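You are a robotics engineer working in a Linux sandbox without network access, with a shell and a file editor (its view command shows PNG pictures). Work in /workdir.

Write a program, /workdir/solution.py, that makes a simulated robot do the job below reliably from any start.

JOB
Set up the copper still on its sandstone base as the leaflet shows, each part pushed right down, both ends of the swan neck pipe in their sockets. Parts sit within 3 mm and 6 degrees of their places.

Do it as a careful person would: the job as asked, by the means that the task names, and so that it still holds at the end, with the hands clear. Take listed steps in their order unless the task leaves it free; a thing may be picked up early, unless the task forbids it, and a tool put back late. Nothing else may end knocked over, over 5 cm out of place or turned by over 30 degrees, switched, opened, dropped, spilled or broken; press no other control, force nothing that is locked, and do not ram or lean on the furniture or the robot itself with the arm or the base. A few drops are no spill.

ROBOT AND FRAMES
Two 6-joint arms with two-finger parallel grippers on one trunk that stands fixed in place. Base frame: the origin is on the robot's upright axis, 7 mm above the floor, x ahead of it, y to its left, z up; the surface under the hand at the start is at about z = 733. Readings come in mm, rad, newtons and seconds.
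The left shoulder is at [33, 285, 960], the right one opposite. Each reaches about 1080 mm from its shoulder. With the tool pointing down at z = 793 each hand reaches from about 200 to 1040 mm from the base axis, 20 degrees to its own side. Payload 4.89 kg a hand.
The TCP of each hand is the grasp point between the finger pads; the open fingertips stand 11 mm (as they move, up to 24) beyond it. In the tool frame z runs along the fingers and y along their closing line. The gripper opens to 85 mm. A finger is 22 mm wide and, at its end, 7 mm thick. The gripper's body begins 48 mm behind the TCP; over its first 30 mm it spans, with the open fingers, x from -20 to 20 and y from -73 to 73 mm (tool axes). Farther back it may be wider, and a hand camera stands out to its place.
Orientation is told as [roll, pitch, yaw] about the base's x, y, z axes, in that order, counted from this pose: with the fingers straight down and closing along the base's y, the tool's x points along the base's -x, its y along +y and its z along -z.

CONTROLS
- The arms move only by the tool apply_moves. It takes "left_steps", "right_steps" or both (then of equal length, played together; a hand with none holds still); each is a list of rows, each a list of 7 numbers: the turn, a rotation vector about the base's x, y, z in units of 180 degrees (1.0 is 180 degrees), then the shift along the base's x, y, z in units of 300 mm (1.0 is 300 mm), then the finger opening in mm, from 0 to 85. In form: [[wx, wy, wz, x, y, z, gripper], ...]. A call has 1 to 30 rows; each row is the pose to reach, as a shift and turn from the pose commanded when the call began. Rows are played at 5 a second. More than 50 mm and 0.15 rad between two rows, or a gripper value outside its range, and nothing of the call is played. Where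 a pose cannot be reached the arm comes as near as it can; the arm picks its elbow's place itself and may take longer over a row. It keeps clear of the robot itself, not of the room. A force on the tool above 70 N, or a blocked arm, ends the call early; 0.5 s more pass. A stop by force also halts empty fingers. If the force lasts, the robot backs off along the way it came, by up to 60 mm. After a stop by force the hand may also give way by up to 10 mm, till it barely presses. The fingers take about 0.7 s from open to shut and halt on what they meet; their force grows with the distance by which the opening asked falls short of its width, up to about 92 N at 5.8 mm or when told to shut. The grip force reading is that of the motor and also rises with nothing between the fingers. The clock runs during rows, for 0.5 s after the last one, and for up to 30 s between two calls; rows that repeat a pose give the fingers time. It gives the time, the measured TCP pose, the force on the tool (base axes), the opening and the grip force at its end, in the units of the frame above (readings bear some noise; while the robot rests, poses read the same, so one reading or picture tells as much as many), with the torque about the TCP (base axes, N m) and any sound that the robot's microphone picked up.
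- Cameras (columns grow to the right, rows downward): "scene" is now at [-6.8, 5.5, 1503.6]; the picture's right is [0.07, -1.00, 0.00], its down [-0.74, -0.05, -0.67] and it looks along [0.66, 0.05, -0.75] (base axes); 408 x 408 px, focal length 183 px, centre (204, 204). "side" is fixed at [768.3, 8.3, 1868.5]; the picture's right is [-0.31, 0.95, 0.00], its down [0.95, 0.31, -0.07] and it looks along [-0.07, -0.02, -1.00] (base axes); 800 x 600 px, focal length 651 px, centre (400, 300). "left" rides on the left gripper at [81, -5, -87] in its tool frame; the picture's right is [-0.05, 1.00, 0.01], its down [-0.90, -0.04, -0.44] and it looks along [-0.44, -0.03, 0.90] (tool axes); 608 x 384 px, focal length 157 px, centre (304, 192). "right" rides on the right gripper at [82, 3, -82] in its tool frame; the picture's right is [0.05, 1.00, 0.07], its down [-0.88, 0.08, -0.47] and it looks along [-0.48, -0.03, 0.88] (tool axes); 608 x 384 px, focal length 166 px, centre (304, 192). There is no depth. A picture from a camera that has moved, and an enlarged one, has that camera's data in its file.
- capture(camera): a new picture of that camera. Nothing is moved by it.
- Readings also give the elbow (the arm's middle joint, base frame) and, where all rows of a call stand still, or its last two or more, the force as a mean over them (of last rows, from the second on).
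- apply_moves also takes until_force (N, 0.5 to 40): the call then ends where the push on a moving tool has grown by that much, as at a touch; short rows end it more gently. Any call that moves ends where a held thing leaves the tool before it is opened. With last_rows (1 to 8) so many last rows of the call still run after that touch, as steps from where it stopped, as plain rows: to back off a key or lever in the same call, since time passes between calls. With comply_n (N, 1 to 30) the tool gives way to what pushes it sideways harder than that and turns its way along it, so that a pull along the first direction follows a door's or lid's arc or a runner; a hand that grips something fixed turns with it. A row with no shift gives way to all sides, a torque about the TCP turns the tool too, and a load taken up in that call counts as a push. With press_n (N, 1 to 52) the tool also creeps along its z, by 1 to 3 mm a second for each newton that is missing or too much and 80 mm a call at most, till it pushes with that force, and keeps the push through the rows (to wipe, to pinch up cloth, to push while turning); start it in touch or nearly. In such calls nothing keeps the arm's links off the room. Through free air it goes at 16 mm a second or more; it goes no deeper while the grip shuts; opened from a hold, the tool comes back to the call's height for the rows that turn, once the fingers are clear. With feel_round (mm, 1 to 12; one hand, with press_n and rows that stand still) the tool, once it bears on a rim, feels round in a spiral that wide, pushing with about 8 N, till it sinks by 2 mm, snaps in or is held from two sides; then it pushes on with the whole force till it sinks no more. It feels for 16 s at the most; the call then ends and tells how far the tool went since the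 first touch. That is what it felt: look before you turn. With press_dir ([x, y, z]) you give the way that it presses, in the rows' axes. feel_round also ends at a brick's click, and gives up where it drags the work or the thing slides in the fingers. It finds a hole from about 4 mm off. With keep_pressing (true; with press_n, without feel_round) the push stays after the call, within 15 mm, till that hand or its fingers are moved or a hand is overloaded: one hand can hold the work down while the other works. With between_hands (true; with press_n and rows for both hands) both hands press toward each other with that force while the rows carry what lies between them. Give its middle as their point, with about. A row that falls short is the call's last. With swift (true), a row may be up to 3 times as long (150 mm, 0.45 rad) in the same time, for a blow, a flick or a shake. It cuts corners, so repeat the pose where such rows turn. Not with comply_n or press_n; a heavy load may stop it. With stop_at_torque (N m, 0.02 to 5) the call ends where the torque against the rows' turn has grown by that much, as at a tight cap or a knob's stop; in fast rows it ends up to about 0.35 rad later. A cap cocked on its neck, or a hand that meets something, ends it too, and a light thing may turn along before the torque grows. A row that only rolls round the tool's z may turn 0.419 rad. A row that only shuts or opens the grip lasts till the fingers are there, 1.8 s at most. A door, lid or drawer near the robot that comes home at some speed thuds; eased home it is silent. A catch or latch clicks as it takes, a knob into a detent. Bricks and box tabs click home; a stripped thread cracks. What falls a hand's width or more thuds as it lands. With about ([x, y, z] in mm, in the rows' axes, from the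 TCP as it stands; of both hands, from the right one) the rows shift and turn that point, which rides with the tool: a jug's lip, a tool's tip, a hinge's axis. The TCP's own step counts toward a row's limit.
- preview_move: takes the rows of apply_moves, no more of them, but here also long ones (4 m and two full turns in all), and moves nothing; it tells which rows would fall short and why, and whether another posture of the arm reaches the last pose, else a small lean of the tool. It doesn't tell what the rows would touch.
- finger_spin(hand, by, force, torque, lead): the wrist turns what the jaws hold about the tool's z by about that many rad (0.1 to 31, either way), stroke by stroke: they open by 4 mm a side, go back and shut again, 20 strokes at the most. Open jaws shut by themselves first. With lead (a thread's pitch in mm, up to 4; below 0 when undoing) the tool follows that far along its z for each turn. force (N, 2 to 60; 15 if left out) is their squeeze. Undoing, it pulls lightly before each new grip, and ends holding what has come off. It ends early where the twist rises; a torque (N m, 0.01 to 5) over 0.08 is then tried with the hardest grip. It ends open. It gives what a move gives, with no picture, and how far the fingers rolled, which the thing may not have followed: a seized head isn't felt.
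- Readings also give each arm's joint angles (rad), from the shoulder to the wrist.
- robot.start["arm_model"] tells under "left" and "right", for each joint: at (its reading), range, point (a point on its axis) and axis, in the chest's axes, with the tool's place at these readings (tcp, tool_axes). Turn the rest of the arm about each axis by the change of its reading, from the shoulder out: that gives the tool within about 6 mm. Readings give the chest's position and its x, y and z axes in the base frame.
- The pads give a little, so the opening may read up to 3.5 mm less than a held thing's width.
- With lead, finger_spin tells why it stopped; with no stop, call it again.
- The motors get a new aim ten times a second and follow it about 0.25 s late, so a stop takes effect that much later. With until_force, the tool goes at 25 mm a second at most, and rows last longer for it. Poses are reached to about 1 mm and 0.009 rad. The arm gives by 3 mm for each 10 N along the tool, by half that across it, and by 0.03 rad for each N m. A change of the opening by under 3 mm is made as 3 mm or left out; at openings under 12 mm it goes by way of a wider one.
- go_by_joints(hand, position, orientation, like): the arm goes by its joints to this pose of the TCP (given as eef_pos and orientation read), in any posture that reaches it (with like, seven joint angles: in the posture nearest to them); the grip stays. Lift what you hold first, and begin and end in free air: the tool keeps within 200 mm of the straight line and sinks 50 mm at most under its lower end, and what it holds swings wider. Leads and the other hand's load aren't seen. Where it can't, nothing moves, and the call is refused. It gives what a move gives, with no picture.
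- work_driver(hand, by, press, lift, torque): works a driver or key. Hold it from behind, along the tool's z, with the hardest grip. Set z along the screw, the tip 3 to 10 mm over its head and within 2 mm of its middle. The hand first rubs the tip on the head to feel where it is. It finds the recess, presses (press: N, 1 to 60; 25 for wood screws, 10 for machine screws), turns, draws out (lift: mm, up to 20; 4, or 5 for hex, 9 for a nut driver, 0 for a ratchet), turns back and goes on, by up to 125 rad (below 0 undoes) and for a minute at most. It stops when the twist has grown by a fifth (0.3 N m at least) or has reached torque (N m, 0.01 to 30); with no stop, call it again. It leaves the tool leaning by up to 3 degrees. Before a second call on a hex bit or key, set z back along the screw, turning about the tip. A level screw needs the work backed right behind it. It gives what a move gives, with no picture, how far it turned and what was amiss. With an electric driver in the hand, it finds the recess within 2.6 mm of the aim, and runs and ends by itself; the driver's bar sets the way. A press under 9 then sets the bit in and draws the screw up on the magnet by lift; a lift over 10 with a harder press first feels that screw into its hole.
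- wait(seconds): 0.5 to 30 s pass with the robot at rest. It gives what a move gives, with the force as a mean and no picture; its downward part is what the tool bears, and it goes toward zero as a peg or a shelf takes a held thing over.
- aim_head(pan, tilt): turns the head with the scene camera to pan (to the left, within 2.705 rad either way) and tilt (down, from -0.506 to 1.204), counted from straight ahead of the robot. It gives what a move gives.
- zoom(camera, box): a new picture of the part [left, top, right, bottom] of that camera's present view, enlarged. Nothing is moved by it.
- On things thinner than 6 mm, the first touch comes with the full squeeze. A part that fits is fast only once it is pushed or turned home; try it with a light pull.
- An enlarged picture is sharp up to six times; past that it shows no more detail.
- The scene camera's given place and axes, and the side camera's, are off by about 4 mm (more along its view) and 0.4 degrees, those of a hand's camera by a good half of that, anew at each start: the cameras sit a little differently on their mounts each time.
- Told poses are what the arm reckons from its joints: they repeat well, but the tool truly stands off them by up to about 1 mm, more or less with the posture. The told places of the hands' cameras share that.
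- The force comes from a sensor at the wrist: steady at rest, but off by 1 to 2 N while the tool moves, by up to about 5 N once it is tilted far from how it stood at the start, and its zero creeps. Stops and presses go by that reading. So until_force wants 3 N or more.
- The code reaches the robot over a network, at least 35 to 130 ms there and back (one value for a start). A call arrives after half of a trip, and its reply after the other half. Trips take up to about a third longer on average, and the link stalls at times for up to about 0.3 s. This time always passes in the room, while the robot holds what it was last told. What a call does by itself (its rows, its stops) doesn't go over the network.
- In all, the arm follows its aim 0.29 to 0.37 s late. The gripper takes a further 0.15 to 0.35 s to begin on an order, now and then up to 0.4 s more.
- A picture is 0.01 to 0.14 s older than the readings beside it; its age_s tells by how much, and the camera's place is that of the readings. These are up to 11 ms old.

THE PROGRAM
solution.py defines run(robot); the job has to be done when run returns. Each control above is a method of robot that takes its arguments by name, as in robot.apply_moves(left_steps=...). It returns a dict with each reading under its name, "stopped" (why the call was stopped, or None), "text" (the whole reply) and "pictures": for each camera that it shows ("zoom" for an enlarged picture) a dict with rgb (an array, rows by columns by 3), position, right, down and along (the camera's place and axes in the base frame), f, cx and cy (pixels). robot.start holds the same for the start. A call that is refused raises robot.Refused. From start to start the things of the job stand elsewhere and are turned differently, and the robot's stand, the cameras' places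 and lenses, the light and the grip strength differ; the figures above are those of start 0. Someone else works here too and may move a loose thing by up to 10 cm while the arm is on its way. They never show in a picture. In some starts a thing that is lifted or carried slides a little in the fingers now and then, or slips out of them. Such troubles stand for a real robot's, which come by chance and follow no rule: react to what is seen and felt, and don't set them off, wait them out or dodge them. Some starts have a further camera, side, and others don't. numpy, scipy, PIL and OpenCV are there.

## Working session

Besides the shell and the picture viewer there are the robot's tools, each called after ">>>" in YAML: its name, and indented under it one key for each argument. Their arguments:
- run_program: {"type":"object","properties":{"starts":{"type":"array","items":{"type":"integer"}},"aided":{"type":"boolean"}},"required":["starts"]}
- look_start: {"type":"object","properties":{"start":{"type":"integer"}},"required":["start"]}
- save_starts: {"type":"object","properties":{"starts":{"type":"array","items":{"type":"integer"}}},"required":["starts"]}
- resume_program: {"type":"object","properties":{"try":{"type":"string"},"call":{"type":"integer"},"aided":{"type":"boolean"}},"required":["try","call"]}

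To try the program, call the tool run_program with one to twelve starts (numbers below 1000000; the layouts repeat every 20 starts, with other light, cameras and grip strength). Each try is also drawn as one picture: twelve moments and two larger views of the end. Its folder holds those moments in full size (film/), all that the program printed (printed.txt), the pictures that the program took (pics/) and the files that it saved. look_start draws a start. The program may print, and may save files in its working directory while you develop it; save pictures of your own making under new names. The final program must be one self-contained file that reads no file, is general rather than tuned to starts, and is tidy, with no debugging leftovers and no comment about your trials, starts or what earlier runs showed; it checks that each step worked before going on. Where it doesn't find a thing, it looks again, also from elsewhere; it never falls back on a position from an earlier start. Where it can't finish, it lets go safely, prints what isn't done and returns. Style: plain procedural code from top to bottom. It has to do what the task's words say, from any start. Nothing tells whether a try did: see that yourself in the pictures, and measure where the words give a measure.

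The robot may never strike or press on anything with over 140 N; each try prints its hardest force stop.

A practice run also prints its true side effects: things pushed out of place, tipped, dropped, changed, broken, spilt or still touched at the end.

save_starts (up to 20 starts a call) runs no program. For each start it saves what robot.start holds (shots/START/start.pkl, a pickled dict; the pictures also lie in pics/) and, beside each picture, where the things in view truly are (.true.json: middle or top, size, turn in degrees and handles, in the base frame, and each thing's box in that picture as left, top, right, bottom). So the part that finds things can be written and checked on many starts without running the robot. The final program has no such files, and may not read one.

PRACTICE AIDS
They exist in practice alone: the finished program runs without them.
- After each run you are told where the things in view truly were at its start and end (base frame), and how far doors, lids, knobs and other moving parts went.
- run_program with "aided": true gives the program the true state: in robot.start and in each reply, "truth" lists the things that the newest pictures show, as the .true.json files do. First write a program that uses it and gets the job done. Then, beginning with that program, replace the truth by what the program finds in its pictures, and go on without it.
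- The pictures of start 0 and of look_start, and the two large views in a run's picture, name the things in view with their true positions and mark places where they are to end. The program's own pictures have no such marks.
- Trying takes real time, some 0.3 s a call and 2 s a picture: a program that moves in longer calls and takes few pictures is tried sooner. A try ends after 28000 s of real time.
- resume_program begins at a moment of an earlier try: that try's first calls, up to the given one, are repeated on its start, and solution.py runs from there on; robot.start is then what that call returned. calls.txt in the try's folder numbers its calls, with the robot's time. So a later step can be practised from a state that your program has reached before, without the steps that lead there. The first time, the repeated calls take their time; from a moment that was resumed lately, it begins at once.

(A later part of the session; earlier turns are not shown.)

>>> run_program:
  starts: [171,172,173,174,175,176]
  aided: true

```text
start 171: the program crashed; ended at 1 s after 2 calls; force stops 0; side effects: none; picture: runs/026_start171/film.png
truly, at the start (base frame, mm): sandstone still base middle [643.0, 31.0, 806.0], turned -79.0 degrees; brass spirit burner middle [469.0, 102.0, 764.0], turned -57.0 degrees; iron stove drum middle [684.0, -239.0, 773.0], turned 34.0 degrees; copper still pot middle [645.0, 400.0, 782.0], turned 88.0 degrees; brass herb column middle [786.0, -116.0, 764.0], turned 23.0 degrees; copper onion dome middle [765.0, 165.0, 774.0], turned 74.0 degrees; blue scent flask middle [393.0, -234.0, 775.0], turned 78.0 degrees; iron ring bracket middle [467.0, -49.0, 756.0], turned 161.0 degrees; copper cooler drum middle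 [599.0, 257.0, 789.0], turned 60.0 degrees; copper swan neck pipe middle [817.0, -268.0, 809.0], turned -88.0 degrees; leaflet middle [962.0, 147.0, 874.0], turned -88.0 degrees; pipe holder middle [817.0, -268.0, 784.0], turned -88.0 degrees
truly, at the end (base frame, mm): sandstone still base middle [643.0, 31.0, 806.0], turned -79.0 degrees; brass spirit burner middle [469.0, 102.0, 764.0], turned -57.0 degrees; iron stove drum middle [684.0, -239.0, 773.0], turned 34.0 degrees; copper still pot middle [645.0, 400.0, 782.0], turned 88.0 degrees; brass herb column middle [786.0, -116.0, 764.0], turned 23.0 degrees; copper onion dome middle [765.0, 165.0, 774.0], turned 74.0 degrees; blue scent flask middle [393.0, -234.0, 775.0], turned 78.0 degrees; iron ring bracket middle [467.0, -49.0, 756.0], turned 161.0 degrees; copper cooler drum middle [599.0, 257.0, 789.0], turned 60.0 degrees; copper swan neck pipe middle [817.0, -268.0, 809.0], turned -88.0 degrees; leaflet middle [962.0, 147.0, 874.0], turned -88.0 degrees; pipe holder middle [817.0, -268.0, 784.0], turned -88.0 degrees
cpu 1
Traceback (most recent call last):
  File "solution.py", line 1550, in run
    _run(robot)
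    ~~~~^^^^^^^
  File "solution.py", line 1471, in run
    stage(job)
    ~~~~~^^^^^
  File "solution.py", line 974, in learn_scene
    picture = head_picture(job)
  File "solution.py", line 1486, in g
    r=f(*a,**k);after(r,before,*a,**k);return r
  File "solution.py", line 747, in head_picture
    make_way(job, None)
    ~~~~~~~~^^^^^^^^^^^
  File "solution.py", line 682, in make_way
    park(job, other)
    ~~~~^^^^^^^^^^^^
  File "solution.py", line 676, in park
    travel(job, hand, goal)
    ~~~~~~^^^^^^^^^^^^^^^^^
  File "solution.py", line 1558, in travel
    if _rng is None:_rng=np.random.default_rng(int(job["things"]["base"][0][0,3]*1000)+SEED)
                                                   ~~~~~~~~~~~~~^^^^^^^^
KeyError: 'base'

start 172: the program crashed; ended at 1 s after 2 calls; force stops 0; side effects: none; picture: runs/026_start172/film.png
truly, at the start (base frame, mm): sandstone still base middle [793.0, -54.0, 800.0], turned -70.0 degrees; brass spirit burner middle [641.0, 162.0, 763.0], turned 129.0 degrees; iron stove drum middle [987.0, -106.0, 771.0], turned -11.0 degrees; copper still pot middle [792.0, 359.0, 779.0], turned -146.0 degrees; brass herb column middle [608.0, -240.0, 763.0], turned -43.0 degrees; copper onion dome middle [876.0, 311.0, 772.0], turned 74.0 degrees; blue scent flask middle [823.0, 198.0, 773.0], turned 124.0 degrees; iron ring bracket middle [769.0, -256.0, 756.0], turned -71.0 degrees; copper cooler drum middle [711.0, -332.0, 785.0], turned -116.0 degrees; copper swan neck pipe middle [922.0, -321.0, 803.0], turned -115.0 degrees; pipe holder middle [922.0, -321.0, 781.0], turned -115.0 degrees
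truly, at the end (base frame, mm): sandstone still base middle [793.0, -54.0, 800.0], turned -70.0 degrees; brass spirit burner middle [641.0, 162.0, 763.0], turned 129.0 degrees; iron stove drum middle [987.0, -106.0, 771.0], turned -11.0 degrees; copper still pot middle [792.0, 359.0, 779.0], turned -146.0 degrees; brass herb column middle [608.0, -240.0, 763.0], turned -43.0 degrees; copper onion dome middle [876.0, 311.0, 772.0], turned 74.0 degrees; blue scent flask middle [823.0, 198.0, 773.0], turned 124.0 degrees; iron ring bracket middle [769.0, -256.0, 756.0], turned -71.0 degrees; copper cooler drum middle [711.0, -332.0, 785.0], turned -116.0 degrees; copper swan neck pipe middle [922.0, -321.0, 803.0], turned -115.0 degrees; pipe holder middle [922.0, -321.0, 781.0], turned -115.0 degrees
cpu 1
Traceback (most recent call last):
  File "solution.py", line 1550, in run
    _run(robot)
    ~~~~^^^^^^^
  File "solution.py", line 1471, in run
    stage(job)
    ~~~~~^^^^^
  File "solution.py", line 974, in learn_scene
    picture = head_picture(job)
  File "solution.py", line 1486, in g
    r=f(*a,**k);after(r,before,*a,**k);return r
  File "solution.py", line 747, in head_picture
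    make_way(job, None)
    ~~~~~~~~^^^^^^^^^^^
  File "solution.py", line 682, in make_way
    park(job, other)
    ~~~~^^^^^^^^^^^^
  File "solution.py", line 676, in park
    travel(job, hand, goal)
    ~~~~~~^^^^^^^^^^^^^^^^^
  File "solution.py", line 1558, in travel
    if _rng is None:_rng=np.random.default_rng(int(job["things"]["base"][0][0,3]*1000)+SEED)
                                                   ~~~~~~~~~~~~~^^^^^^^^
KeyError: 'base'

start 173: the program crashed; ended at 1 s after 2 calls; force stops 0; side effects: none; picture: runs/026_start173/film.png
truly, at the start (base frame, mm): sandstone still base middle [605.0, -14.0, 801.0], turned -175.0 degrees; brass spirit burner middle [699.0, 273.0, 761.0], turned 71.0 degrees; iron stove drum middle [843.0, 75.0, 769.0], turned 71.0 degrees; copper still pot middle [621.0, 458.0, 778.0], turned 11.0 degrees; brass herb column middle [731.0, -243.0, 761.0], turned -156.0 degrees; copper onion dome middle [641.0, -358.0, 770.0], turned -45.0 degrees; blue scent flask middle [654.0, -198.0, 771.0], turned 113.0 degrees; iron ring bracket middle [482.0, -172.0, 752.0], turned -103.0 degrees; copper cooler drum middle [789.0, 235.0, 785.0], turned 0.0 degrees; copper swan neck pipe middle [849.0, -157.0, 804.0], turned -100.0 degrees
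truly, at the end (base frame, mm): sandstone still base middle [605.0, -14.0, 801.0], turned -175.0 degrees; brass spirit burner middle [699.0, 273.0, 761.0], turned 71.0 degrees; iron stove drum middle [843.0, 75.0, 769.0], turned 71.0 degrees; copper still pot middle [621.0, 458.0, 778.0], turned 11.0 degrees; brass herb column middle [731.0, -243.0, 761.0], turned -156.0 degrees; copper onion dome middle [641.0, -358.0, 770.0], turned -45.0 degrees; blue scent flask middle [654.0, -198.0, 771.0], turned 113.0 degrees; iron ring bracket middle [482.0, -172.0, 752.0], turned -103.0 degrees; copper cooler drum middle [789.0, 235.0, 785.0], turned 0.0 degrees; copper swan neck pipe middle [849.0, -157.0, 804.0], turned -100.0 degrees
cpu 1
Traceback (most recent call last):
  File "solution.py", line 1550, in run
    _run(robot)
    ~~~~^^^^^^^
  File "solution.py", line 1471, in run
    stage(job)
    ~~~~~^^^^^
  File "solution.py", line 974, in learn_scene
    picture = head_picture(job)
  File "solution.py", line 1486, in g
    r=f(*a,**k);after(r,before,*a,**k);return r
  File "solution.py", line 747, in head_picture
    make_way(job, None)
    ~~~~~~~~^^^^^^^^^^^
  File "solution.py", line 682, in make_way
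    park(job, other)
    ~~~~^^^^^^^^^^^^
  File "solution.py", line 676, in park
    travel(job, hand, goal)
    ~~~~~~^^^^^^^^^^^^^^^^^
  File "solution.py", line 1558, in travel
    if _rng is None:_rng=np.random.default_rng(int(job["things"]["base"][0][0,3]*1000)+SEED)
                                                   ~~~~~~~~~~~~~^^^^^^^^
KeyError: 'base'

start 174: the program crashed; ended at 1 s after 2 calls; force stops 0; side effects: none; picture: runs/026_start174/film.png
truly, at the start (base frame, mm): sandstone still base middle [745.0, 204.0, 793.0], turned -159.0 degrees; brass spirit burner middle [664.0, -275.0, 757.0], turned 82.0 degrees; iron stove drum middle [772.0, 62.0, 764.0], turned 80.0 degrees; copper still pot middle [857.0, 418.0, 773.0], turned 28.0 degrees; brass herb column middle [556.0, 364.0, 757.0], turned -62.0 degrees; copper onion dome middle [910.0, -77.0, 765.0], turned -158.0 degrees; blue scent flask middle [686.0, 544.0, 766.0], turned 28.0 degrees; iron ring bracket middle [577.0, -14.0, 749.0], turned -29.0 degrees; copper cooler drum middle [966.0, -19.0, 779.0], turned 123.0 degrees; copper swan neck pipe middle [767.0, -122.0, 796.0], turned -60.0 degrees
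truly, at the end (base frame, mm): sandstone still base middle [745.0, 204.0, 793.0], turned -159.0 degrees; brass spirit burner middle [664.0, -275.0, 757.0], turned 82.0 degrees; iron stove drum middle [772.0, 62.0, 764.0], turned 80.0 degrees; copper still pot middle [857.0, 418.0, 773.0], turned 28.0 degrees; brass herb column middle [556.0, 364.0, 757.0], turned -62.0 degrees; copper onion dome middle [910.0, -77.0, 765.0], turned -158.0 degrees; blue scent flask middle [686.0, 544.0, 766.0], turned 28.0 degrees; iron ring bracket middle [577.0, -14.0, 749.0], turned -29.0 degrees; copper cooler drum middle [966.0, -19.0, 779.0], turned 123.0 degrees; copper swan neck pipe middle [767.0, -122.0, 796.0], turned -60.0 degrees
cpu 1
Traceback (most recent call last):
  File "solution.py", line 1550, in run
    _run(robot)
    ~~~~^^^^^^^
  File "solution.py", line 1471, in run
    stage(job)
    ~~~~~^^^^^
  File "solution.py", line 974, in learn_scene
    picture = head_picture(job)
  File "solution.py", line 1486, in g
    r=f(*a,**k);after(r,before,*a,**k);return r
  File "solution.py", line 747, in head_picture
    make_way(job, None)
    ~~~~~~~~^^^^^^^^^^^
  File "solution.py", line 682, in make_way
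    park(job, other)
    ~~~~^^^^^^^^^^^^
  File "solution.py", line 676, in park
    travel(job, hand, goal)
    ~~~~~~^^^^^^^^^^^^^^^^^
  File "solution.py", line 1558, in travel
    if _rng is None:_rng=np.random.default_rng(int(job["things"]["base"][0][0,3]*1000)+SEED)
                                                   ~~~~~~~~~~~~~^^^^^^^^
KeyError: 'base'

start 175: the program crashed; ended at 1 s after 2 calls; force stops 0; side effects: none; picture: runs/026_start175/film.png
truly, at the start (base frame, mm): sandstone still base middle [563.0, -12.0, 810.0], turned -118.0 degrees; brass spirit burner middle [590.0, -374.0, 768.0], turned 49.0 degrees; iron stove drum middle [865.0, -210.0, 777.0], turned -96.0 degrees; copper still pot middle [689.0, 412.0, 786.0], turned 179.0 degrees; brass herb column middle [612.0, -268.0, 768.0], turned -65.0 degrees; copper onion dome middle [758.0, -19.0, 778.0], turned -114.0 degrees; blue scent flask middle [776.0, 199.0, 779.0], turned -138.0 degrees; iron ring bracket middle [415.0, -209.0, 760.0], turned 71.0 degrees; copper cooler drum middle [518.0, 255.0, 793.0], turned 164.0 degrees; copper swan neck pipe middle [745.0, -187.0, 813.0], turned -104.0 degrees; pipe holder middle [745.0, -187.0, 788.0], turned -104.0 degrees; leaflet middle [999.0, 225.0, 887.0], turned -91.0 degrees
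truly, at the end (base frame, mm): sandstone still base middle [563.0, -12.0, 810.0], turned -118.0 degrees; brass spirit burner middle [590.0, -374.0, 768.0], turned 49.0 degrees; iron stove drum middle [865.0, -210.0, 777.0], turned -96.0 degrees; copper still pot middle [689.0, 412.0, 786.0], turned 179.0 degrees; brass herb column middle [612.0, -268.0, 768.0], turned -65.0 degrees; copper onion dome middle [758.0, -19.0, 778.0], turned -114.0 degrees; blue scent flask middle [776.0, 199.0, 779.0], turned -138.0 degrees; iron ring bracket middle [415.0, -209.0, 760.0], turned 71.0 degrees; copper cooler drum middle [518.0, 255.0, 793.0], turned 164.0 degrees; copper swan neck pipe middle [745.0, -187.0, 813.0], turned -104.0 degrees; pipe holder middle [745.0, -187.0, 788.0], turned -104.0 degrees; leaflet middle [999.0, 225.0, 887.0], turned -91.0 degrees
cpu 1
Traceback (most recent call last):
  File "solution.py", line 1550, in run
    _run(robot)
    ~~~~^^^^^^^
  File "solution.py", line 1471, in run
    stage(job)
    ~~~~~^^^^^
  File "solution.py", line 974, in learn_scene
    picture = head_picture(job)
  File "solution.py", line 1486, in g
    r=f(*a,**k);after(r,before,*a,**k);return r
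  File "solution.py", line 747, in head_picture
    make_way(job, None)
    ~~~~~~~~^^^^^^^^^^^
  File "solution.py", line 682, in make_way
    park(job, other)
    ~~~~^^^^^^^^^^^^
  File "solution.py", line 676, in park
    travel(job, hand, goal)
    ~~~~~~^^^^^^^^^^^^^^^^^
  File "solution.py", line 1558, in travel
    if _rng is None:_rng=np.random.default_rng(int(job["things"]["base"][0][0,3]*1000)+SEED)
                                                   ~~~~~~~~~~~~~^^^^^^^^
KeyError: 'base'

start 176: the program crashed; ended at 1 s after 2 calls; force stops 0; side effects: none; picture: runs/026_start176/film.png
truly, at the start (base frame, mm): sandstone still base middle [527.0, 56.0, 805.0], turned -126.0 degrees; brass spirit burner middle [627.0, 413.0, 765.0], turned -162.0 degrees; iron stove drum middle [749.0, 85.0, 773.0], turned -44.0 degrees; copper still pot middle [446.0, 481.0, 782.0], turned 122.0 degrees; brass herb column middle [346.0, 152.0, 765.0], turned -68.0 degrees; copper onion dome middle [477.0, -151.0, 774.0], turned -136.0 degrees; blue scent flask middle [636.0, -121.0, 775.0], turned 132.0 degrees; iron ring bracket middle [343.0, -187.0, 757.0], turned -85.0 degrees; copper cooler drum middle [661.0, -277.0, 789.0], turned 144.0 degrees; copper swan neck pipe middle [748.0, -104.0, 808.0], turned -119.0 degrees; leaflet middle [925.0, 288.0, 878.0], turned -95.0 degrees; pipe holder middle [748.0, -104.0, 784.0], turned -119.0 degrees
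truly, at the end (base frame, mm): sandstone still base middle [527.0, 56.0, 805.0], turned -126.0 degrees; brass spirit burner middle [627.0, 413.0, 765.0], turned -162.0 degrees; iron stove drum middle [749.0, 85.0, 773.0], turned -44.0 degrees; copper still pot middle [446.0, 481.0, 782.0], turned 122.0 degrees; brass herb column middle [346.0, 152.0, 765.0], turned -68.0 degrees; copper onion dome middle [477.0, -151.0, 774.0], turned -136.0 degrees; blue scent flask middle [636.0, -121.0, 775.0], turned 132.0 degrees; iron ring bracket middle [343.0, -187.0, 757.0], turned -85.0 degrees; copper cooler drum middle [661.0, -277.0, 789.0], turned 144.0 degrees; copper swan neck pipe middle [748.0, -104.0, 808.0], turned -119.0 degrees; leaflet middle [925.0, 288.0, 878.0], turned -95.0 degrees; pipe holder middle [748.0, -104.0, 784.0], turned -119.0 degrees
cpu 1
Traceback (most recent call last):
  File "solution.py", line 1550, in run
    _run(robot)
    ~~~~^^^^^^^
  File "solution.py", line 1471, in run
    stage(job)
    ~~~~~^^^^^
  File "solution.py", line 974, in learn_scene
    picture = head_picture(job)
  File "solution.py", line 1486, in g
    r=f(*a,**k);after(r,before,*a,**k);return r
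  File "solution.py", line 747, in head_picture
    make_way(job, None)
    ~~~~~~~~^^^^^^^^^^^
  File "solution.py", line 682, in make_way
    park(job, other)
    ~~~~^^^^^^^^^^^^
  File "solution.py", line 676, in park
    travel(job, hand, goal)
    ~~~~~~^^^^^^^^^^^^^^^^^
  File "solution.py", line 1558, in travel
    if _rng is None:_rng=np.random.default_rng(int(job["things"]["base"][0][0,3]*1000)+SEED)
                                                   ~~~~~~~~~~~~~^^^^^^^^
KeyError: 'base'
```

```bash
cd /workdir && ls && cat ex9.py && cat exb.sh build.sh && cat hook.py
```

```text
at.py
ba.py
build.sh
cmp.py
col.pkl
col.py
col2.py
dev.py
ends.py
ends.txt
ev.py
ev2.py
ev3.py
ev4.py
ex1.py
ex2.py
ex3.py
ex4.py
ex5.py
ex6.py
ex7.py
ex8.py
ex9.py
exb.sh
hook.py
lg.py
lib0.py
m_base.py
m_parts.py
m_pipe.py
models_dev.py
mont.py
pics
q.py
rect.py
runs
shots
solution.py
src
src_v2
src_v3
start0
sub.py
t1.py
t10.py
t11.py
t12.py
t13.py
t14.py
t2.py
t3.py
t4.py
t5.py
t6.py
t7.py
t8.py
t9.py
tr.py
truths.py

_travel=travel;_rng=None;_dropped=set()
def travel(job,hand,goal):
    global _rng
    if _rng is None:_rng=np.random.default_rng(int(job["things"]["base"][0][0,3]*1000)+SEED)
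    name=hand['holds']
    if name and _sys._getframe(1).f_code.co_name=='insert' and name not in _dropped:
        _dropped.add(name)
        if _rng.random()<PROB and name in WHICH:
            way=route(job,hand,goal);n=len(way)
            far=[i for i,p in enumerate(way) if np.linalg.norm((p-job['things']['base'][0])[:2,3])>NEAR]
            k=max(int(_rng.integers(1,max(len(far),2)))-2,0);k=min(k,24);start=hand['aim'];way=way[:k+4]
            rows=[[*turn_between(start,p)/np.pi,*(p-start)[:3,3]/300,0 if i<k else min(hand['held_width']+25,85)] for i,p in enumerate(way)]
            note(job,job['robot'].apply_moves(**{hand['name']+'_steps':np.array(rows).tolist()}));hand['aim']=way[-1]
            job['robot'].wait(seconds=1)
            T=[(t['centre'],t['tilt']) for t in job['robot'].capture(camera='scene')['truth'] if name in t['name'] and 'holder' not in t['name']]
            raise RuntimeError(f'DROP {T}')
    _travel(job,hand,goal)
def _resumed(robot):
    job=_restore(robot,RUN,NAME);n=0
    while NAME not in job['seated'] and n<8:
        n+=1;job['attempts'][NAME]=n
        try:install(job,next(p for p in PARTS if p not in job['seated']))
        except RuntimeError as e:print('Trouble',e)
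    clear_hands(job);print(len(job['seated']),NAME in job['seated'])
#!/bin/bash
# exb.sh exN.py "python tail"
cd /workdir; ./build.sh; cat $1 >> solution.py; echo "$2" >> solution.py
#!/bin/bash
cd /workdir; cat src/*.py > solution.py; [ "$1" = final ] || cat hook.py >> solution.py; python3 -c "exec(open('solution.py').read())"


# ---- development hook
import pickle as _pk, time as _t, sys as _sys
_LOG=[];_J={};_T=[]
def _p(*a): _T.append(' '.join(str(x) for x in a))
def _wrap(name,after):
    f=globals()[name]
    def g(*a,**k):
        before={h:dict(v) for h,v in _J['job']['hands'].items()} if 'job' in _J else None
        r=f(*a,**k);after(r,before,*a,**k);return r
    globals()[name]=g
np.set_printoptions(precision=1,suppress=True,linewidth=200)
_wrap('begin',lambda r,b,*a:_J.update(job=r))
def _note(r,b,job,reply):
    _J['r']=reply
    if reply.get('stopped') and 'changed by as much' not in reply['stopped']: _p(reply['time_s'],'STOP',reply['stopped'][:80],[(h['tool'][:3,3],h['width'],h['holds']) for h in job['hands'].values()])
    ex={k:v for k,v in reply.items() if k not in('text','truth','pictures','stopped','time_s','arm_model') and not k.startswith(('left_','right_','chest','head','stop')) and 'allow' not in k}
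    if ex:_p(reply['time_s'],'EXTRA',ex)
_wrap('note',_note)
def _look(v,b,job,hand,*a):
    _LOG.append(dict(rgb=v['rgb'],pose=v['pose'],f=v['f'],centre=v['centre'],tool=v['tool'],width=hand['width'],hand=hand['name'],holds=hand['holds'],load=hand.get('load'),things=dict(job['things']),seated=list(job['seated']),fallen=set(job['fallen']),inh=job['pipe in holder'],table=job['table'],scale=job['scale'],t=_J['r']['time_s'],tag=_sys._getframe(2).f_code.co_name,part=_J.get('part')))
_wrap('look',_look)
def _head(p,b,job):
    v=make_view(p);_LOG.append(dict(rgb=v['rgb'],pose=v['pose'],f=v['f'],centre=v['centre'],things=dict(job['things']),seated=list(job['seated']),fallen=set(job['fallen']),inh=job['pipe in holder'],table=job['table'],scale=job['scale'],t=_J['r']['time_s'],tag='head',part=_J.get('part')))
_wrap('head_picture',_head)
def _search(r,b,view,shape,poses,scale,*a,**k):
    fr=_sys._getframe(2).f_code.co_name
    if fr!='find':_p('   ',len(_LOG)-1,fr,[n for n in SHAPES if SHAPES[n] is shape][0],f'{r[0]:.2f}',*(((r[1]-poses[len(poses)//2])[:3,3],f'{r[2]/_J["job"]["scale"]:.3f}') if r[1] is not None else ()))
_wrap('search',_search)
def _track(r,b,view,shape,pose,scale,*a,**k):
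    fr=_sys._getframe(2).f_code.co_name
    if fr!='<genexpr>':_p('   ',len(_LOG)-1,fr,'T',[n for n in SHAPES if SHAPES[n] is shape][0],f'{r[0]:.2f}',(r[1]-pose)[:3,3],f'{r[2]/_J["job"]["scale"]:.3f}')
_wrap('track',_track)
_wrap('find',lambda r,b,view,shape,*a,**k:_p('   ',len(_LOG)-1,'FIND',[n for n in SHAPES if SHAPES[n] is shape][0],f'{r[0]:.2f}',*((r[1][:3,3],f'{np.degrees(tilt_of(r[1])):.0f}') if r[1] is not None else ())))
_wrap('adjust',lambda r,b,job,hand,*a:_p('adjust',f'{r[0]:.2f}',r[1][:3,3],f'yaw {np.degrees(yaw_of(r[1])):.1f} len {r[2]*270:.1f}',(r[3]-hand['mount'])[:3,3]))
def _load(r,b,job,hand,*a):
    a=b[hand['name']]['load'];_p('    load change',(hand['load']-a)[:3,3],np.degrees(turn_between(a,hand['load'])),'w',hand['width'])
_wrap('check_load',_load)
_wrap('lower',lambda r,b,job,hand,h,force,st:_p('    lower',force,r,'z',hand['tool'][2,3],'dev',(hand['tool']-hand['aim'])[:3,3],_J['r'][hand['name']+'_force']))
_wrap('push_home',lambda r,b,job,hand,goal,*a:_p('    HIGH',hand['holds'],f'{r:.1f}',_J['r']['time_s']))
_wrap('best_grip',lambda r,b,job,name,*a:(_J.update(part=name),_p(_J['r']['time_s'],'GRIP',name,r[0]['name'],r[1][:3,3],f'yaw {np.degrees(yaw_of(r[1])):.0f} lean {np.degrees(np.arcsin(r[1][2,0])):.0f}')))
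def _hcu(v,b,job,hand,*a):
    _look(dict(v,tool=hand['tool']),b,job,hand);_LOG[-1]['tag']='headclose'
_wrap('head_close_up',_hcu)
_wrap('feel_in',lambda r,b,job,hand:_p('    FEEL',(hand['tool']-b[hand['name']]['tool'])[:3,3]))
_wrap('centre',lambda r,b,job,hand:_p('    CENTRE',(hand['tool']-b[hand['name']]['tool'])[:3,3]@job['things']['base'][0][:3,:3],np.subtract(hand['force'],b[hand['name']]['force'])))
_wrap('check_seated',lambda r,b,job,hand,view,name:_p('    SEATED',name,r,off_place(job,name,job['things'][name][0])@job['things']['base'][0][:3,:2],f'tilt {np.degrees(tilt_of(job["things"][name][0])):.1f}'))
_wrap('bare_share',lambda r,b,*a:_sys._getframe(2).f_code.co_name=='check_seated' and _p('    bare',round(r,2)))
_install=install;_S=[]
def install(job,name):
    import copy
    _S.append((_J['r']['time_s'],name,copy.deepcopy(dict(job,robot=None,head=None,hands={n:dict(h,lens=None) for n,h in job['hands'].items()}))));_J['part']=name
    return _install(job,name)
def _restore(robot,run,name,k=0):
    robot.start['pictures']={n:robot.capture(camera=n)['pictures'][n] for n in('left','right','scene')}
    job=begin(robot);st=[s for s in _pk.load(open(f'/workdir/runs/{run}/states.pkl','rb')) if s[1]==name][k][2]
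    for n,h in st['hands'].items():h['lens']=job['hands'][n]['lens']
    for h in st['hands'].values():h.setdefault('failed',[])
    job.update(st,robot=robot,head=job['head'],seated=set(st['seated']));job['fallen']|=job['seated'];return job
_wrap('ease',lambda r,b,job,hand,goal,*a:_p('    ease dev',(hand['tool']-goal)[:3,3]))
def _ends(robot):
    job=_J['job'];T={t['name']:t for t in robot.capture(camera='scene')['truth']};s=job['scale'];B=job['things']['base'][0]
    get=lambda w:[t for n,t in T.items() if w in n and 'holder' not in n]
    b=get('base')[0];yaw=yaw_of(B);dy=wrap(np.radians(b['yaw'])-yaw);yaw+=dy-np.clip(dy,-.009,.009)
    c=np.array(b['centre'])-[0,0,59*s];c=c+np.clip(B[:3,3]-c,-.3,.3);Bi=np.linalg.inv(make_pose(c,yaw));out=[]
    for n,nom in zip(PARTS,[(-70,0,40),(-70,0,48),(-70,0,106.2),(-70,0,154.2),(-70,0,194.2),(75,0,50),(75,16,99.5),(75,0,127.7),(2.5,0,207.3)]):
        for t in get(n)[:1]:
            o=apply(Bi,t['centre'])-np.array(nom)*s;out.append(f"{n[:4]} {np.linalg.norm(o):.1f}/{t['tilt']:.0f}");_p('END',n,*o.round(2),t['tilt'],t['yaw']-b['yaw'])
    _print('ENDS',*out)
_run=run;_print=print
def print(*a):_p('!!',_J['r']['time_s'],*a);_print(_J['r']['time_s'],_J.get('part'),*[str(x)[:75] for x in a])
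def run(robot):
    try:
        _run(robot)
        if 'truth' in robot.start:_ends(robot)
    finally:
        _pk.dump(_LOG,open('log.pkl','wb'));_pk.dump(_S,open('states.pkl','wb'));open('trace.txt','w').write('\n'.join(_T)+'\n');_print('cpu',round(_t.process_time()))
```

```bash
cd /workdir && cat src/i_job.py
```

```text
# ---------------------------------------------------------------- choosing a grip

SPINS = np.radians(range(0, 360, 15))
HOVER = 90


def seat_of(job, name):
    """Where a part is to end: in the mouths that take it, as near to its place on the base as their play allows."""
    part, scale, things = PARTS[name], job["scale"], job["things"]
    mouths = np.array([apply(things[host][0], scale * np.array(point)) for host, point in part["mouths"].items()])
    x, y, _ = mouths[-1] - mouths[0]
    yaw = np.arctan2(y, x) if len(mouths) > 1 else yaw_of(things["base"][0]) + (part["yaw"] or 0)
    place = apply(things["base"][0], scale * np.array(part["place"]))
    off = (mouths.mean(0) - place) * [1, 1, 0]
    return make_pose(place + unit(off) * max(np.linalg.norm(off) - 0.5 * is_round(name), 0), yaw)


def off_place(job, name, pose):
    """How far, sideways, the middle of a part at this pose is from where it belongs on the base."""
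    base, middle = job["things"]["base"][0], [0, 0, extent(SHAPES[name])[0][2] * job["scale"]]
    return (apply(pose, middle) - apply(base, job["scale"] * np.array(PARTS[name]["place"]))) * [1, 1, 0]


def pipe_sleeve(job):
    """The pose of the pipe's sleeve in the pipe's frame, with x along it."""
    return nudge(np.eye(4), [0, 0, 82.6 * job["scale"]], [0, 0.127, 0])


def places_in_seat(job, hand, name):
    """The poses in which a part may be put in, each with its cost."""
    return [(0, nudge(seat_of(job, name), about=[0, 0, spin])) for spin in (SPINS if is_round(name) else [0])]


def places_aside(job, hand, name):
    """The poses in which a part may be set down, each with its cost: upright, lying more handily, or as it hangs."""
    spots = np.array([(x, y * hand["side"], job["table"]) for x in range(420, 761, 30) for y in range(-150, 451, 30)])
    free = obstacles(job, name).query(spots)[0]
    spot = spots[np.argmin(np.linalg.norm(spots - middle_of(job, name), axis=1) - 8 * np.minimum(free, 130))]
    tilts = (0, 17, -17) if is_round(name) else (0,)
    places = [(abs(tilt) / 2, pose) for tilt in tilts for pose in lying_poses(job, name, spot, tilt)]
    if name == "pipe":
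        places = [(0, in_holder(job))]
    elif tilt_of(job["things"][name][0]) > 1:
        places += [(70 + 30 * pose[0, 2], pose) for pose in lying_poses(job, name, spot, 90)]
    if hand["holds"]:
        hanging = tool_pose(spot, 0) @ hand["load"]
        places.append((200, raised(hanging, 3 - over_table(job, name, hanging))))
    return places


def places_between(job, hand, name):
    """The poses in which a hand may hold the pipe out, with its top leaning toward the other hand."""
    middle = [480, 0, job["table"] + 330]
    leaning = [nudge(make_pose(middle, yaw), about=[hand["side"] * np.pi / 4, 0, 0]) for yaw in (0, 0.4, -0.4)]
    return [(cost, nudge(pose, about=[0, 0, spin]) @ np.linalg.inv(pipe_sleeve(job)))
            for cost, pose in zip((0, 2, 2), leaning) for spin in (0, np.pi)]


def top_grips(job, name):
    """Yields the ways to hold a part by its sides: a cost, the tool's pose in the part's frame, and the width held."""
    tips, width = PARTS[name]["tips"] * job["scale"], PARTS[name]["width"] * job["scale"]
    spins = [(0, 0)] if is_round(name) else [(0, 0), (3 if name == "bracket" else 0, np.pi)]
    most = 0.75 + tilt_of(job["things"][name][0])
    for lean in sorted(np.arange(-2.5, 2.6, 0.25), key=abs):
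        for cost, spin in spins if abs(lean) <= most else []:
            pivot = tool_pose([0, 0, tips + 9 * abs(np.cos(lean)) + 11 * abs(np.sin(lean))], spin)
            yield cost, nudge(nudge(pivot, about=[0, lean, 0]), [0, 0, 9 - finger_reach(width)]), width


def cross_grips(job, name):
    """Like top_grips, for the pipe when it lies flat: across its tube, leaving the sleeve free."""
    width = 8.8 * job["scale"]
    for lean, overlap in ((0, 6), (0.25, 3.4), (-0.25, 3.4)):
        for along in (43, -43):
            for roll, spin in ((0.5, 0), (0.5, 1), (-0.5, 0), (-0.5, 1)):
                pivot = nudge(pipe_sleeve(job), [along, 0, 0], [roll * np.pi, 0, 0])
                pivot = nudge(nudge(pivot, about=[0, 0, spin * np.pi]), about=[0, lean, 0])
                yield 20 * abs(lean), nudge(pivot, [0, 0, overlap * job["scale"] - finger_reach(width)]), width


def peek_pose(name, tool):
    """A pose above and beside this one, from which the camera sees past the held part to its seat."""
    lean = tool[2, 0]
    shift = (60 + 150 * lean, 35, 75) if name == "pipe" else (45 + 60 * lean, 0, PARTS[name]["depth"] + 55)
    return make_pose(turn([0, 0, yaw_of(tool)]) @ shift) @ tool


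def effort(job, room, hand, tool, above, opening):
    """What it costs a hand to come to a tool pose by way of the pose above."""
    lean = np.pi - tilt_of(tool)
    cost = 5 * lean + max(strain(hand, tool), strain(hand, above)) if lean < 1.2 else np.inf
    if cost < np.inf:
        cost += crowding(job, room, hand, tool, min(opening, 85))
        cost += 0.25 * abs(posture(hand, tool)[1] - posture(hand, hand["aim"])[1])
        cost += 10 * sum(alike(tool, other) or alike(above, other) for other in hand["failed"])
    return cost


def best_place(job, room, hand, name, load, width, places):
    """The least cost of bringing a part so held to one of the places, and that place's number."""
    tools = [(cost, pose @ np.linalg.inv(load)) for cost, pose in places]
    costs = [cost + effort(job, room, hand, tool, peek_pose(name, tool), width + 14) for cost, tool in tools]
    return min(costs), int(np.argmin(costs))


def best_grip(job, name, grips_for, places_for):
    """The easiest way for a free hand to take a part and bring it to a place: hand, tool pose, load and width."""
    pose, room = job["things"][name][0], obstacles(job, name)
    spins = [0] if not is_round(name) else SPINS if abs(pose[2, 2]) > 0.9 else [0, np.pi]
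    least, best = np.inf, None
    for hand in job["hands"].values():
        places = places_for(job, hand, name)
        for extra, grip, width in [] if hand["holds"] else grips_for(job, name):
            tools = [nudge(pose, about=[0, 0, spin]) @ grip for spin in spins]
            costs = [effort(job, room, hand, tool, raised(tool, HOVER), width + 20) + distance(hand["aim"], tool) / 600
                     for tool in tools]
            cost, load = extra + min(costs), np.linalg.inv(grip)
            if cost < least:
                cost += best_place(job, room, hand, name, load, width, places)[0]
            if cost < least:
                least, best = cost, (hand, tools[np.argmin(costs)], load, width)
    if best is None:
        raise RuntimeError(f"no hand can take the {name} where it is to go")
    return best


def choose_place(job, hand, places_for):
    """The number of the easiest place for the held part."""
    name = hand["holds"]
    places = places_for(job, hand, name)
    cost, number = best_place(job, obstacles(job, name), hand, name, hand["load"], hand["held_width"], places)
    if cost == np.inf:
        raise RuntimeError(f"the {name} can't be put down as it is held")
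    return number


# ---------------------------------------------------------------- taking and letting go

def marker_of(job, name):
    """The thing by which a part is found."""
    return "holder" if name == "pipe" and job["pipe in holder"] else name


def look_before_taking(job, hand, name):
    """Finds a part and its neighbours anew from above. Tells whether the part is there."""
    name = marker_of(job, name)
    view = look(job, hand, spots_of(job, name), 125)
    if not refind(job, view, name, 150):
        job["empty"].append(middle_of(job, name))
        del job["things"][name]
        return False
    for other in list(job["things"]):
        loose = other not in (name, "leaflet", "pipe", *job["seated"])
        if loose and in_picture(view, project(view, spots_of(job, other))).mean() > 0.8:
            refind(job, view, other, 0)
    job["empty"].clear()
    return True


def back_off(job, hand):
    """Draws the open fingers back along their length and then upward."""
    back = nudge(hand["aim"], [0, 0, -36])
    go(job, hand, line(hand["aim"], back, 12) + line(back, raised(back, 25)))


def close_on(job, hand, name, load, width):
    """Shuts the fingers and checks that they hold the part. The hand's load is the part's pose in the tool frame."""
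    set_fingers(job, hand, 0)
    if not max(width - 6, 3) < hand["width"] < width + 3:
        hand["failed"].append(hand["aim"])
        set_fingers(job, hand, min(width + 20, 85))
        back_off(job, hand)
        raise RuntimeError(f"the fingers didn't close on the {name}")
    hand.update(holds=name, load=load, held_width=width, misses=0)


def take(job, name, grips_for, places_for):
    """Picks a part up so that it can go to one of its places. Gives the hand that holds it."""
    hand, grip, load, width = best_grip(job, name, grips_for, places_for)
    for _ in range(4):
        make_way(job, hand)
        hand["opening"] = min(width + 20, 85)
        travel(job, hand, raised(grip, HOVER))
        if not look_before_taking(job, hand, name):
            hand["failed"].append(grip)
            raise RuntimeError(f"the {name} is not where it was")
        hand, grip, load, width = best_grip(job, name, grips_for, places_for)
        if sideways(hand["aim"], grip) < 40:
            break
    else:
        raise RuntimeError(f"the {name} doesn't stay in one place")
    come_down(job, hand, at_height(grip, max(spots_of(job, name)[:, 2].max() + 24, grip[2, 3] + 20)))
    if lower(job, hand, grip[2, 3], 8, 4) and hand["tool"][2, 3] > grip[2, 3] + 3:
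        hand["failed"].append(grip)
        raise RuntimeError(f"the fingers met something on their way down to the {name}")
    view = covered(job, look(job, hand, spots_of(job, name), 15), name)
    freedom = ANY_POSE if name in job["fallen"] else CLOSE_UP
    score, pose, size = track(view, SHAPES[name], job["things"][name][0], job["scale"], freedom, 2)
    if score < max(FAINT, search(view, SHAPES[name], [pose], job["scale"], 24, 1.5, freedom)[0] - 0.15):
        raise RuntimeError(f"the {name} is not between the fingers")
    job["things"][name] = (pose, size)
    load[[0, 2], 3] = (np.linalg.inv(hand["tool"]) @ pose)[[0, 2], 3]
    close_on(job, hand, name, load, width)
    job["pipe in holder"] &= name != "pipe"
    ease(job, hand, raised(hand["aim"], 24))
    return hand


def release(job, hand):
    name = hand["holds"]
    job["things"][name] = (hand["tool"] @ hand["load"], job["things"][name][1])
    job["fallen"].add(name)
    hand["holds"] = None
    set_fingers(job, hand, hand["held_width"] + 14)
    back_off(job, hand)


def hand_over(job, giver):
    """Passes the pipe to the other hand, which takes it by its sleeve. Gives that hand."""
    make_way(job, giver)
    place = places_between(job, giver, "pipe")[choose_place(job, giver, places_between)][1]
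    travel(job, giver, place @ np.linalg.inv(giver["load"]))
    check_load(job, giver, look(job, giver, held_spots(job, giver), 20))
    taker, grip, load, width = best_grip(job, "pipe", top_grips, places_in_seat)
    taker["opening"] = width + 20
    travel(job, taker, nudge(grip, [0, 0, -HOVER]))
    ease(job, taker, grip)
    close_on(job, taker, "pipe", load, width)
    release(job, giver)
    make_way(job, taker)
    return taker


# ---------------------------------------------------------------- checking

def held_spots(job, hand):
    return apply(hand["tool"] @ hand["load"], SHAPES[hand["holds"]]["spots"] * job["scale"])


def held_across(hand):
    return abs(hand["load"][2, 1]) > 0.7


def between_pads(job, hand, pose):
    """Whether the held part, at this pose, would reach in between the finger pads."""
    x, _, z = apply(np.linalg.inv(hand["tool"]) @ pose, SHAPES[hand["holds"]]["spots"] * job["scale"]).T
    return ((abs(x) < 11) & (abs(finger_reach(hand["width"]) - 20 - z) < 20)).any()


def check_load(job, hand, view, pipe_freedom=ROLLED_IN_HAND):
    """Finds how the part now lies in the fingers, in which it may have slid, swung and rolled."""
    name, tool = hand["holds"], hand["tool"]
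    shape, size, pose = SHAPES[name], job["things"][name][1], tool @ hand["load"]
    edge_on = name == "pipe" and not held_across(hand)
    views = paired(job, hand, view, pose) if edge_on else [view]
    freedom = IN_HAND if edge_on and len(views) == 1 else ASKEW_IN_HAND
    near = IN_HAND if name != "pipe" else pipe_freedom if len(views) > 1 else freedom
    slid = kept = track(views[0], shape, pose, size, near, len(views), tool)
    rounds = [(each, [0, 0.42, 0], (0, 20), 14) for each in views]
    rounds += [(each, 0.3 * hand["load"][:3, 0], (0,), 10) for each in views[1:]]
    for each, most, depths, span in rounds + [(views[-1], [0, 0.12, 0], (0,), 6)]:
        poses = [nudge(tool, [0, 0, depth], share * np.array(most)) @ np.linalg.inv(tool) @ slid[1]
                 for depth in depths for share in np.linspace(-1, 1, 13)]
        found = search(each, shape, poses, size, span, span / 12, freedom, tool)
        if found[0] > slid[0] and between_pads(job, hand, found[1]):
            slid = found
    score, pose, _ = slid if slid[0] > kept[0] + 0.06 / max(hand["misses"], 1) else kept
    if score < FAINT:
        raise RuntimeError(f"the {name} doesn't show in the fingers")
    hand["load"], job["things"][name] = np.linalg.inv(tool) @ pose, (pose, size)


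def check_base(job, hand):
    """Finds the base anew, and what the hand holds. Gives the view."""
    points = np.r_[spots_of(job, "base"), held_spots(job, hand)] if hand["holds"] else spots_of(job, "base")
    for margin, span in ((20, 0), (130, 150)):
        view = look(job, hand, points, margin)
        if hand["holds"]:
            check_load(job, hand, view)
        if refind(job, view, "base", span):
            return view
    raise RuntimeError("the base is not where it was")


def base_has_moved(job, hand):
    """Finds the base anew, and tells whether it has gone further than a part that is pushed in may drag it."""
    before = job["things"]["base"][0]
    found = refind(job, look(job, hand, spots_of(job, "base"), 40), "base", 150)
    return not found or distance(before, job["things"]["base"][0]) > 7


def check_seated(job, hand, view, name):
    """Whether a part is in its seat, as far as a hand's view shows. Notes that, and just where it is."""
    shape, seat, scale = SHAPES[name], seat_of(job, name), job["scale"]
    view, pose = covered(job, view, name), at_height(job["things"][name][0], seat[2, 3])
    if name in job["seated"] and bare_share(view, shape, pose, scale) < 0.25:
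        return True
    view = paired(job, hand, view, pose)[0] if name == "pipe" else view
    score, pose, _ = best_of([track(view, shape, pose, scale, IN_SEAT, 1.5),
                              search(view, shape, [pose, seat], scale, 5, 1, IN_SEAT)])
    if score > FAINT and distance(pose, seat) < 4 and tilt_of(pose) < 0.09:
        job["things"][name] = (pose, scale)
        job["seated"].add(name)
    else:
        job["seated"].discard(name)
    return name in job["seated"]


def inspect(job, hand):
    """Looks at the topmost part on each side of the still, and on down as long as they are out of their seats."""
    for stack in (("dome", "column", "pot", "stove", "burner"), ("cooler", "bracket", "flask")):
        for name in stack:
            tool = viewpoint(job, hand, middle_of(job, name), 120) if name in job["seated"] else None
            if tool is not None:
                travel(job, hand, tool)
                check_base(job, hand)
                if check_seated(job, hand, look(job, hand, spots_of(job, name), 20), name):
                    break


# ---------------------------------------------------------------- putting a part in

def push_home(job, hand, goal):
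    """Lowers the held part gently, feels its way in, and then pushes it. Gives how far it stays over its goal."""
    height = goal[2, 3]
    for force in (4, 6, 9):
        lower(job, hand, height - 4 - force, force, 1.5)
        if hand["tool"][2, 3] < height + 2:
            break
    else:
        feel_in(job, hand)
    for force in (15, 30) if hand["tool"][2, 3] < height + PARTS[hand["holds"]]["depth"] - 3 else ():
        if not lower(job, hand, height - 6 - 0.6 * force, force, 2):
            raise RuntimeError(f"the {hand['holds']} met nothing in its seat")
        if hand["tool"][2, 3] < height + 1.5:
            break
    return hand["tool"][2, 3] - height


def centre(job, hand):
    """Slides the held part within the play of its seat, and of those below it, to its place."""
    name, base, pose = hand["holds"], job["things"]["base"][0], hand["tool"] @ hand["load"]
    shift = TOWARD_POST.get(name, 0) * base[:3, 1] - off_place(job, name, pose)
    twist = wrap(yaw_of(base) - yaw_of(pose)) * (name == "pipe")
    goal = make_pose(shift) @ nudge(pose, about=[0, 0, twist]) @ np.linalg.inv(pose) @ hand["aim"]
    if name == "pipe" or (is_round(name) and np.linalg.norm(shift) > 0.5):
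        ease(job, hand, raised(goal, 0.3), 0.7)


def insert(job, hand):
    """Brings the held part to its seat and pushes it right down."""
    name = hand["holds"]
    entry = PARTS[name]["depth"] * job["scale"] + 12
    number = choose_place(job, hand, places_in_seat)

    def goal():
        return places_in_seat(job, hand, name)[number][1] @ np.linalg.inv(hand["load"])

    travel(job, hand, peek_pose(name, goal()))
    view = check_base(job, hand)
    for host in PARTS[name]["mouths"]:
        if host != "base" and not check_seated(job, hand, view, host):
            raise RuntimeError(f"the {host} doesn't show in its seat")
    come_down(job, hand, raised(goal(), entry))
    check_load(job, hand, look(job, hand, held_spots(job, hand), 15), FIRM_IN_HAND)
    ease(job, hand, raised(goal(), entry - 6))
    high = push_home(job, hand, goal())
    if high > 2.8 or base_has_moved(job, hand):
        ease(job, hand, raised(hand["aim"], entry), 5)
        raise RuntimeError(f"the {name} stops {high:.0f} mm short of its seat" if high > 2.8 else "the base has moved")
    centre(job, hand)


def set_down(job, hand):
    """Sets the held part down on a free spot of the table, or the pipe in its holder."""
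    name = hand["holds"]
    cost, place = places_aside(job, hand, name)[choose_place(job, hand, places_aside)]
    travel(job, hand, raised(place, 40) @ np.linalg.inv(hand["load"]))
    try:
        check_load(job, hand, look(job, hand, held_spots(job, hand), 15))
    except RuntimeError as trouble:
        print(f"Trouble: {trouble}.")
    goal = place @ np.linalg.inv(hand["load"])
    come_down(job, hand, raised(goal, 25))
    if name == "pipe" and cost == 0:
        job["pipe in holder"] = push_home(job, hand, goal) < 4
    else:
        lower(job, hand, goal[2, 3] - 20, 5, 3)
    release(job, hand)


# ---------------------------------------------------------------- the job

def loaded_hand(job):
    """The hand that still has a part between its fingers, if any. After a slip, the still is looked over."""
    for hand in job["hands"].values():
        name = hand["holds"]
        if name:
            set_fingers(job, hand, 0)
            if hand["width"] > 3:
                return hand
            hand["holds"], seat = None, seat_of(job, name)
            job["fallen"].add(name)
            job["things"][name] = (seat, job["scale"])
            if sideways(hand["tool"] @ hand["load"], seat) > 20:
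                del job["things"][name]
            make_way(job, hand)
            inspect(job, hand)
    return None


def fetch(job, name):
    """Takes a part from wherever it now is, and stands it up first if it has fallen over. Gives the hand."""
    if marker_of(job, name) not in job["things"]:
        find_lost(job, marker_of(job, name))
    if name == "pipe" and tilt_of(job["things"][name][0]) > 0.8:
        return take(job, name, cross_grips, places_between)
    for _ in range(3):
        if name != "pipe" and tilt_of(job["things"][name][0]) > 0.45:
            set_down(job, take(job, name, top_grips, places_aside))
    return take(job, name, top_grips, places_in_seat)


def install(job, name):
    """One attempt to put a part in its seat. After several in vain, the arms begin afresh."""
    hand = loaded_hand(job)
    if job["attempts"][name] % 4 == 0:
        make_way(job, None)
    if hand and (hand["holds"] != name or hand["misses"] >= 3):
        set_down(job, hand)
    if not hand or not hand["holds"]:
        hand = fetch(job, name)
    hand["misses"] += 1
    if held_across(hand):
        hand = hand_over(job, hand)
    insert(job, hand)
    release(job, hand)
    if not check_seated(job, hand, look(job, hand, spots_of(job, name), 20), name):
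        raise RuntimeError(f"the {name} doesn't sit right")
    off = np.linalg.norm(off_place(job, name, job["things"][name][0]))
    if off > 2.5 and job["attempts"][name] <= 3:
        job["seated"].discard(name)
        raise RuntimeError(f"the {name} sits {off:.1f} mm off its place")


def assemble(job):
    """Puts in the first part that is missing, again and again."""
    while job["seated"] != set(PARTS):
        name = next(name for name in PARTS if name not in job["seated"])
        job["attempts"][name] += 1
        if job["attempts"][name] > 12:
            raise RuntimeError(f"the {name} won't go in")
        try:
            install(job, name)
        except RuntimeError as trouble:
            print(f"Trouble: {trouble}.")


def clear_hands(job):
    hand = loaded_hand(job)
    if hand:
        set_down(job, hand)
    make_way(job, None)


def begin(robot):
    """All that the program knows, in one dict; things maps a name to a pose and a scale."""
    job = {"robot": robot, "hands": {"left": {"side": 1}, "right": {"side": -1}}, "things": {}, "seated": set(),
           "fallen": set(), "table": 740.0, "scale": 1.0, "pipe in holder": True, "empty": [],
           "attempts": dict.fromkeys(PARTS, 0)}
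    note(job, robot.start)
    for name, hand in job["hands"].items():
        lens = make_view(robot.start["pictures"][name])
        hand.update(name=name, aim=hand["tool"], opening=85, holds=None, failed=[], lens=lens,
                    mount=np.linalg.inv(hand["tool"]) @ lens["pose"])
    robot.aim_head(pan=0.0, tilt=0.82)
    job["head"] = make_view(robot.capture(camera="scene")["pictures"]["scene"])
    return job


def run(robot):
    job = begin(robot)
    for stages in ((learn_scene, assemble), (clear_hands,)):
        try:
            for stage in stages:
                stage(job)
        except (RuntimeError, robot.Refused) as trouble:
            print(f"Stopped: {trouble}.")
    missing = [name for name in PARTS if name not in job["seated"]]
    print("Not done: " + ", ".join(missing) if missing else "The still is set up.")
```

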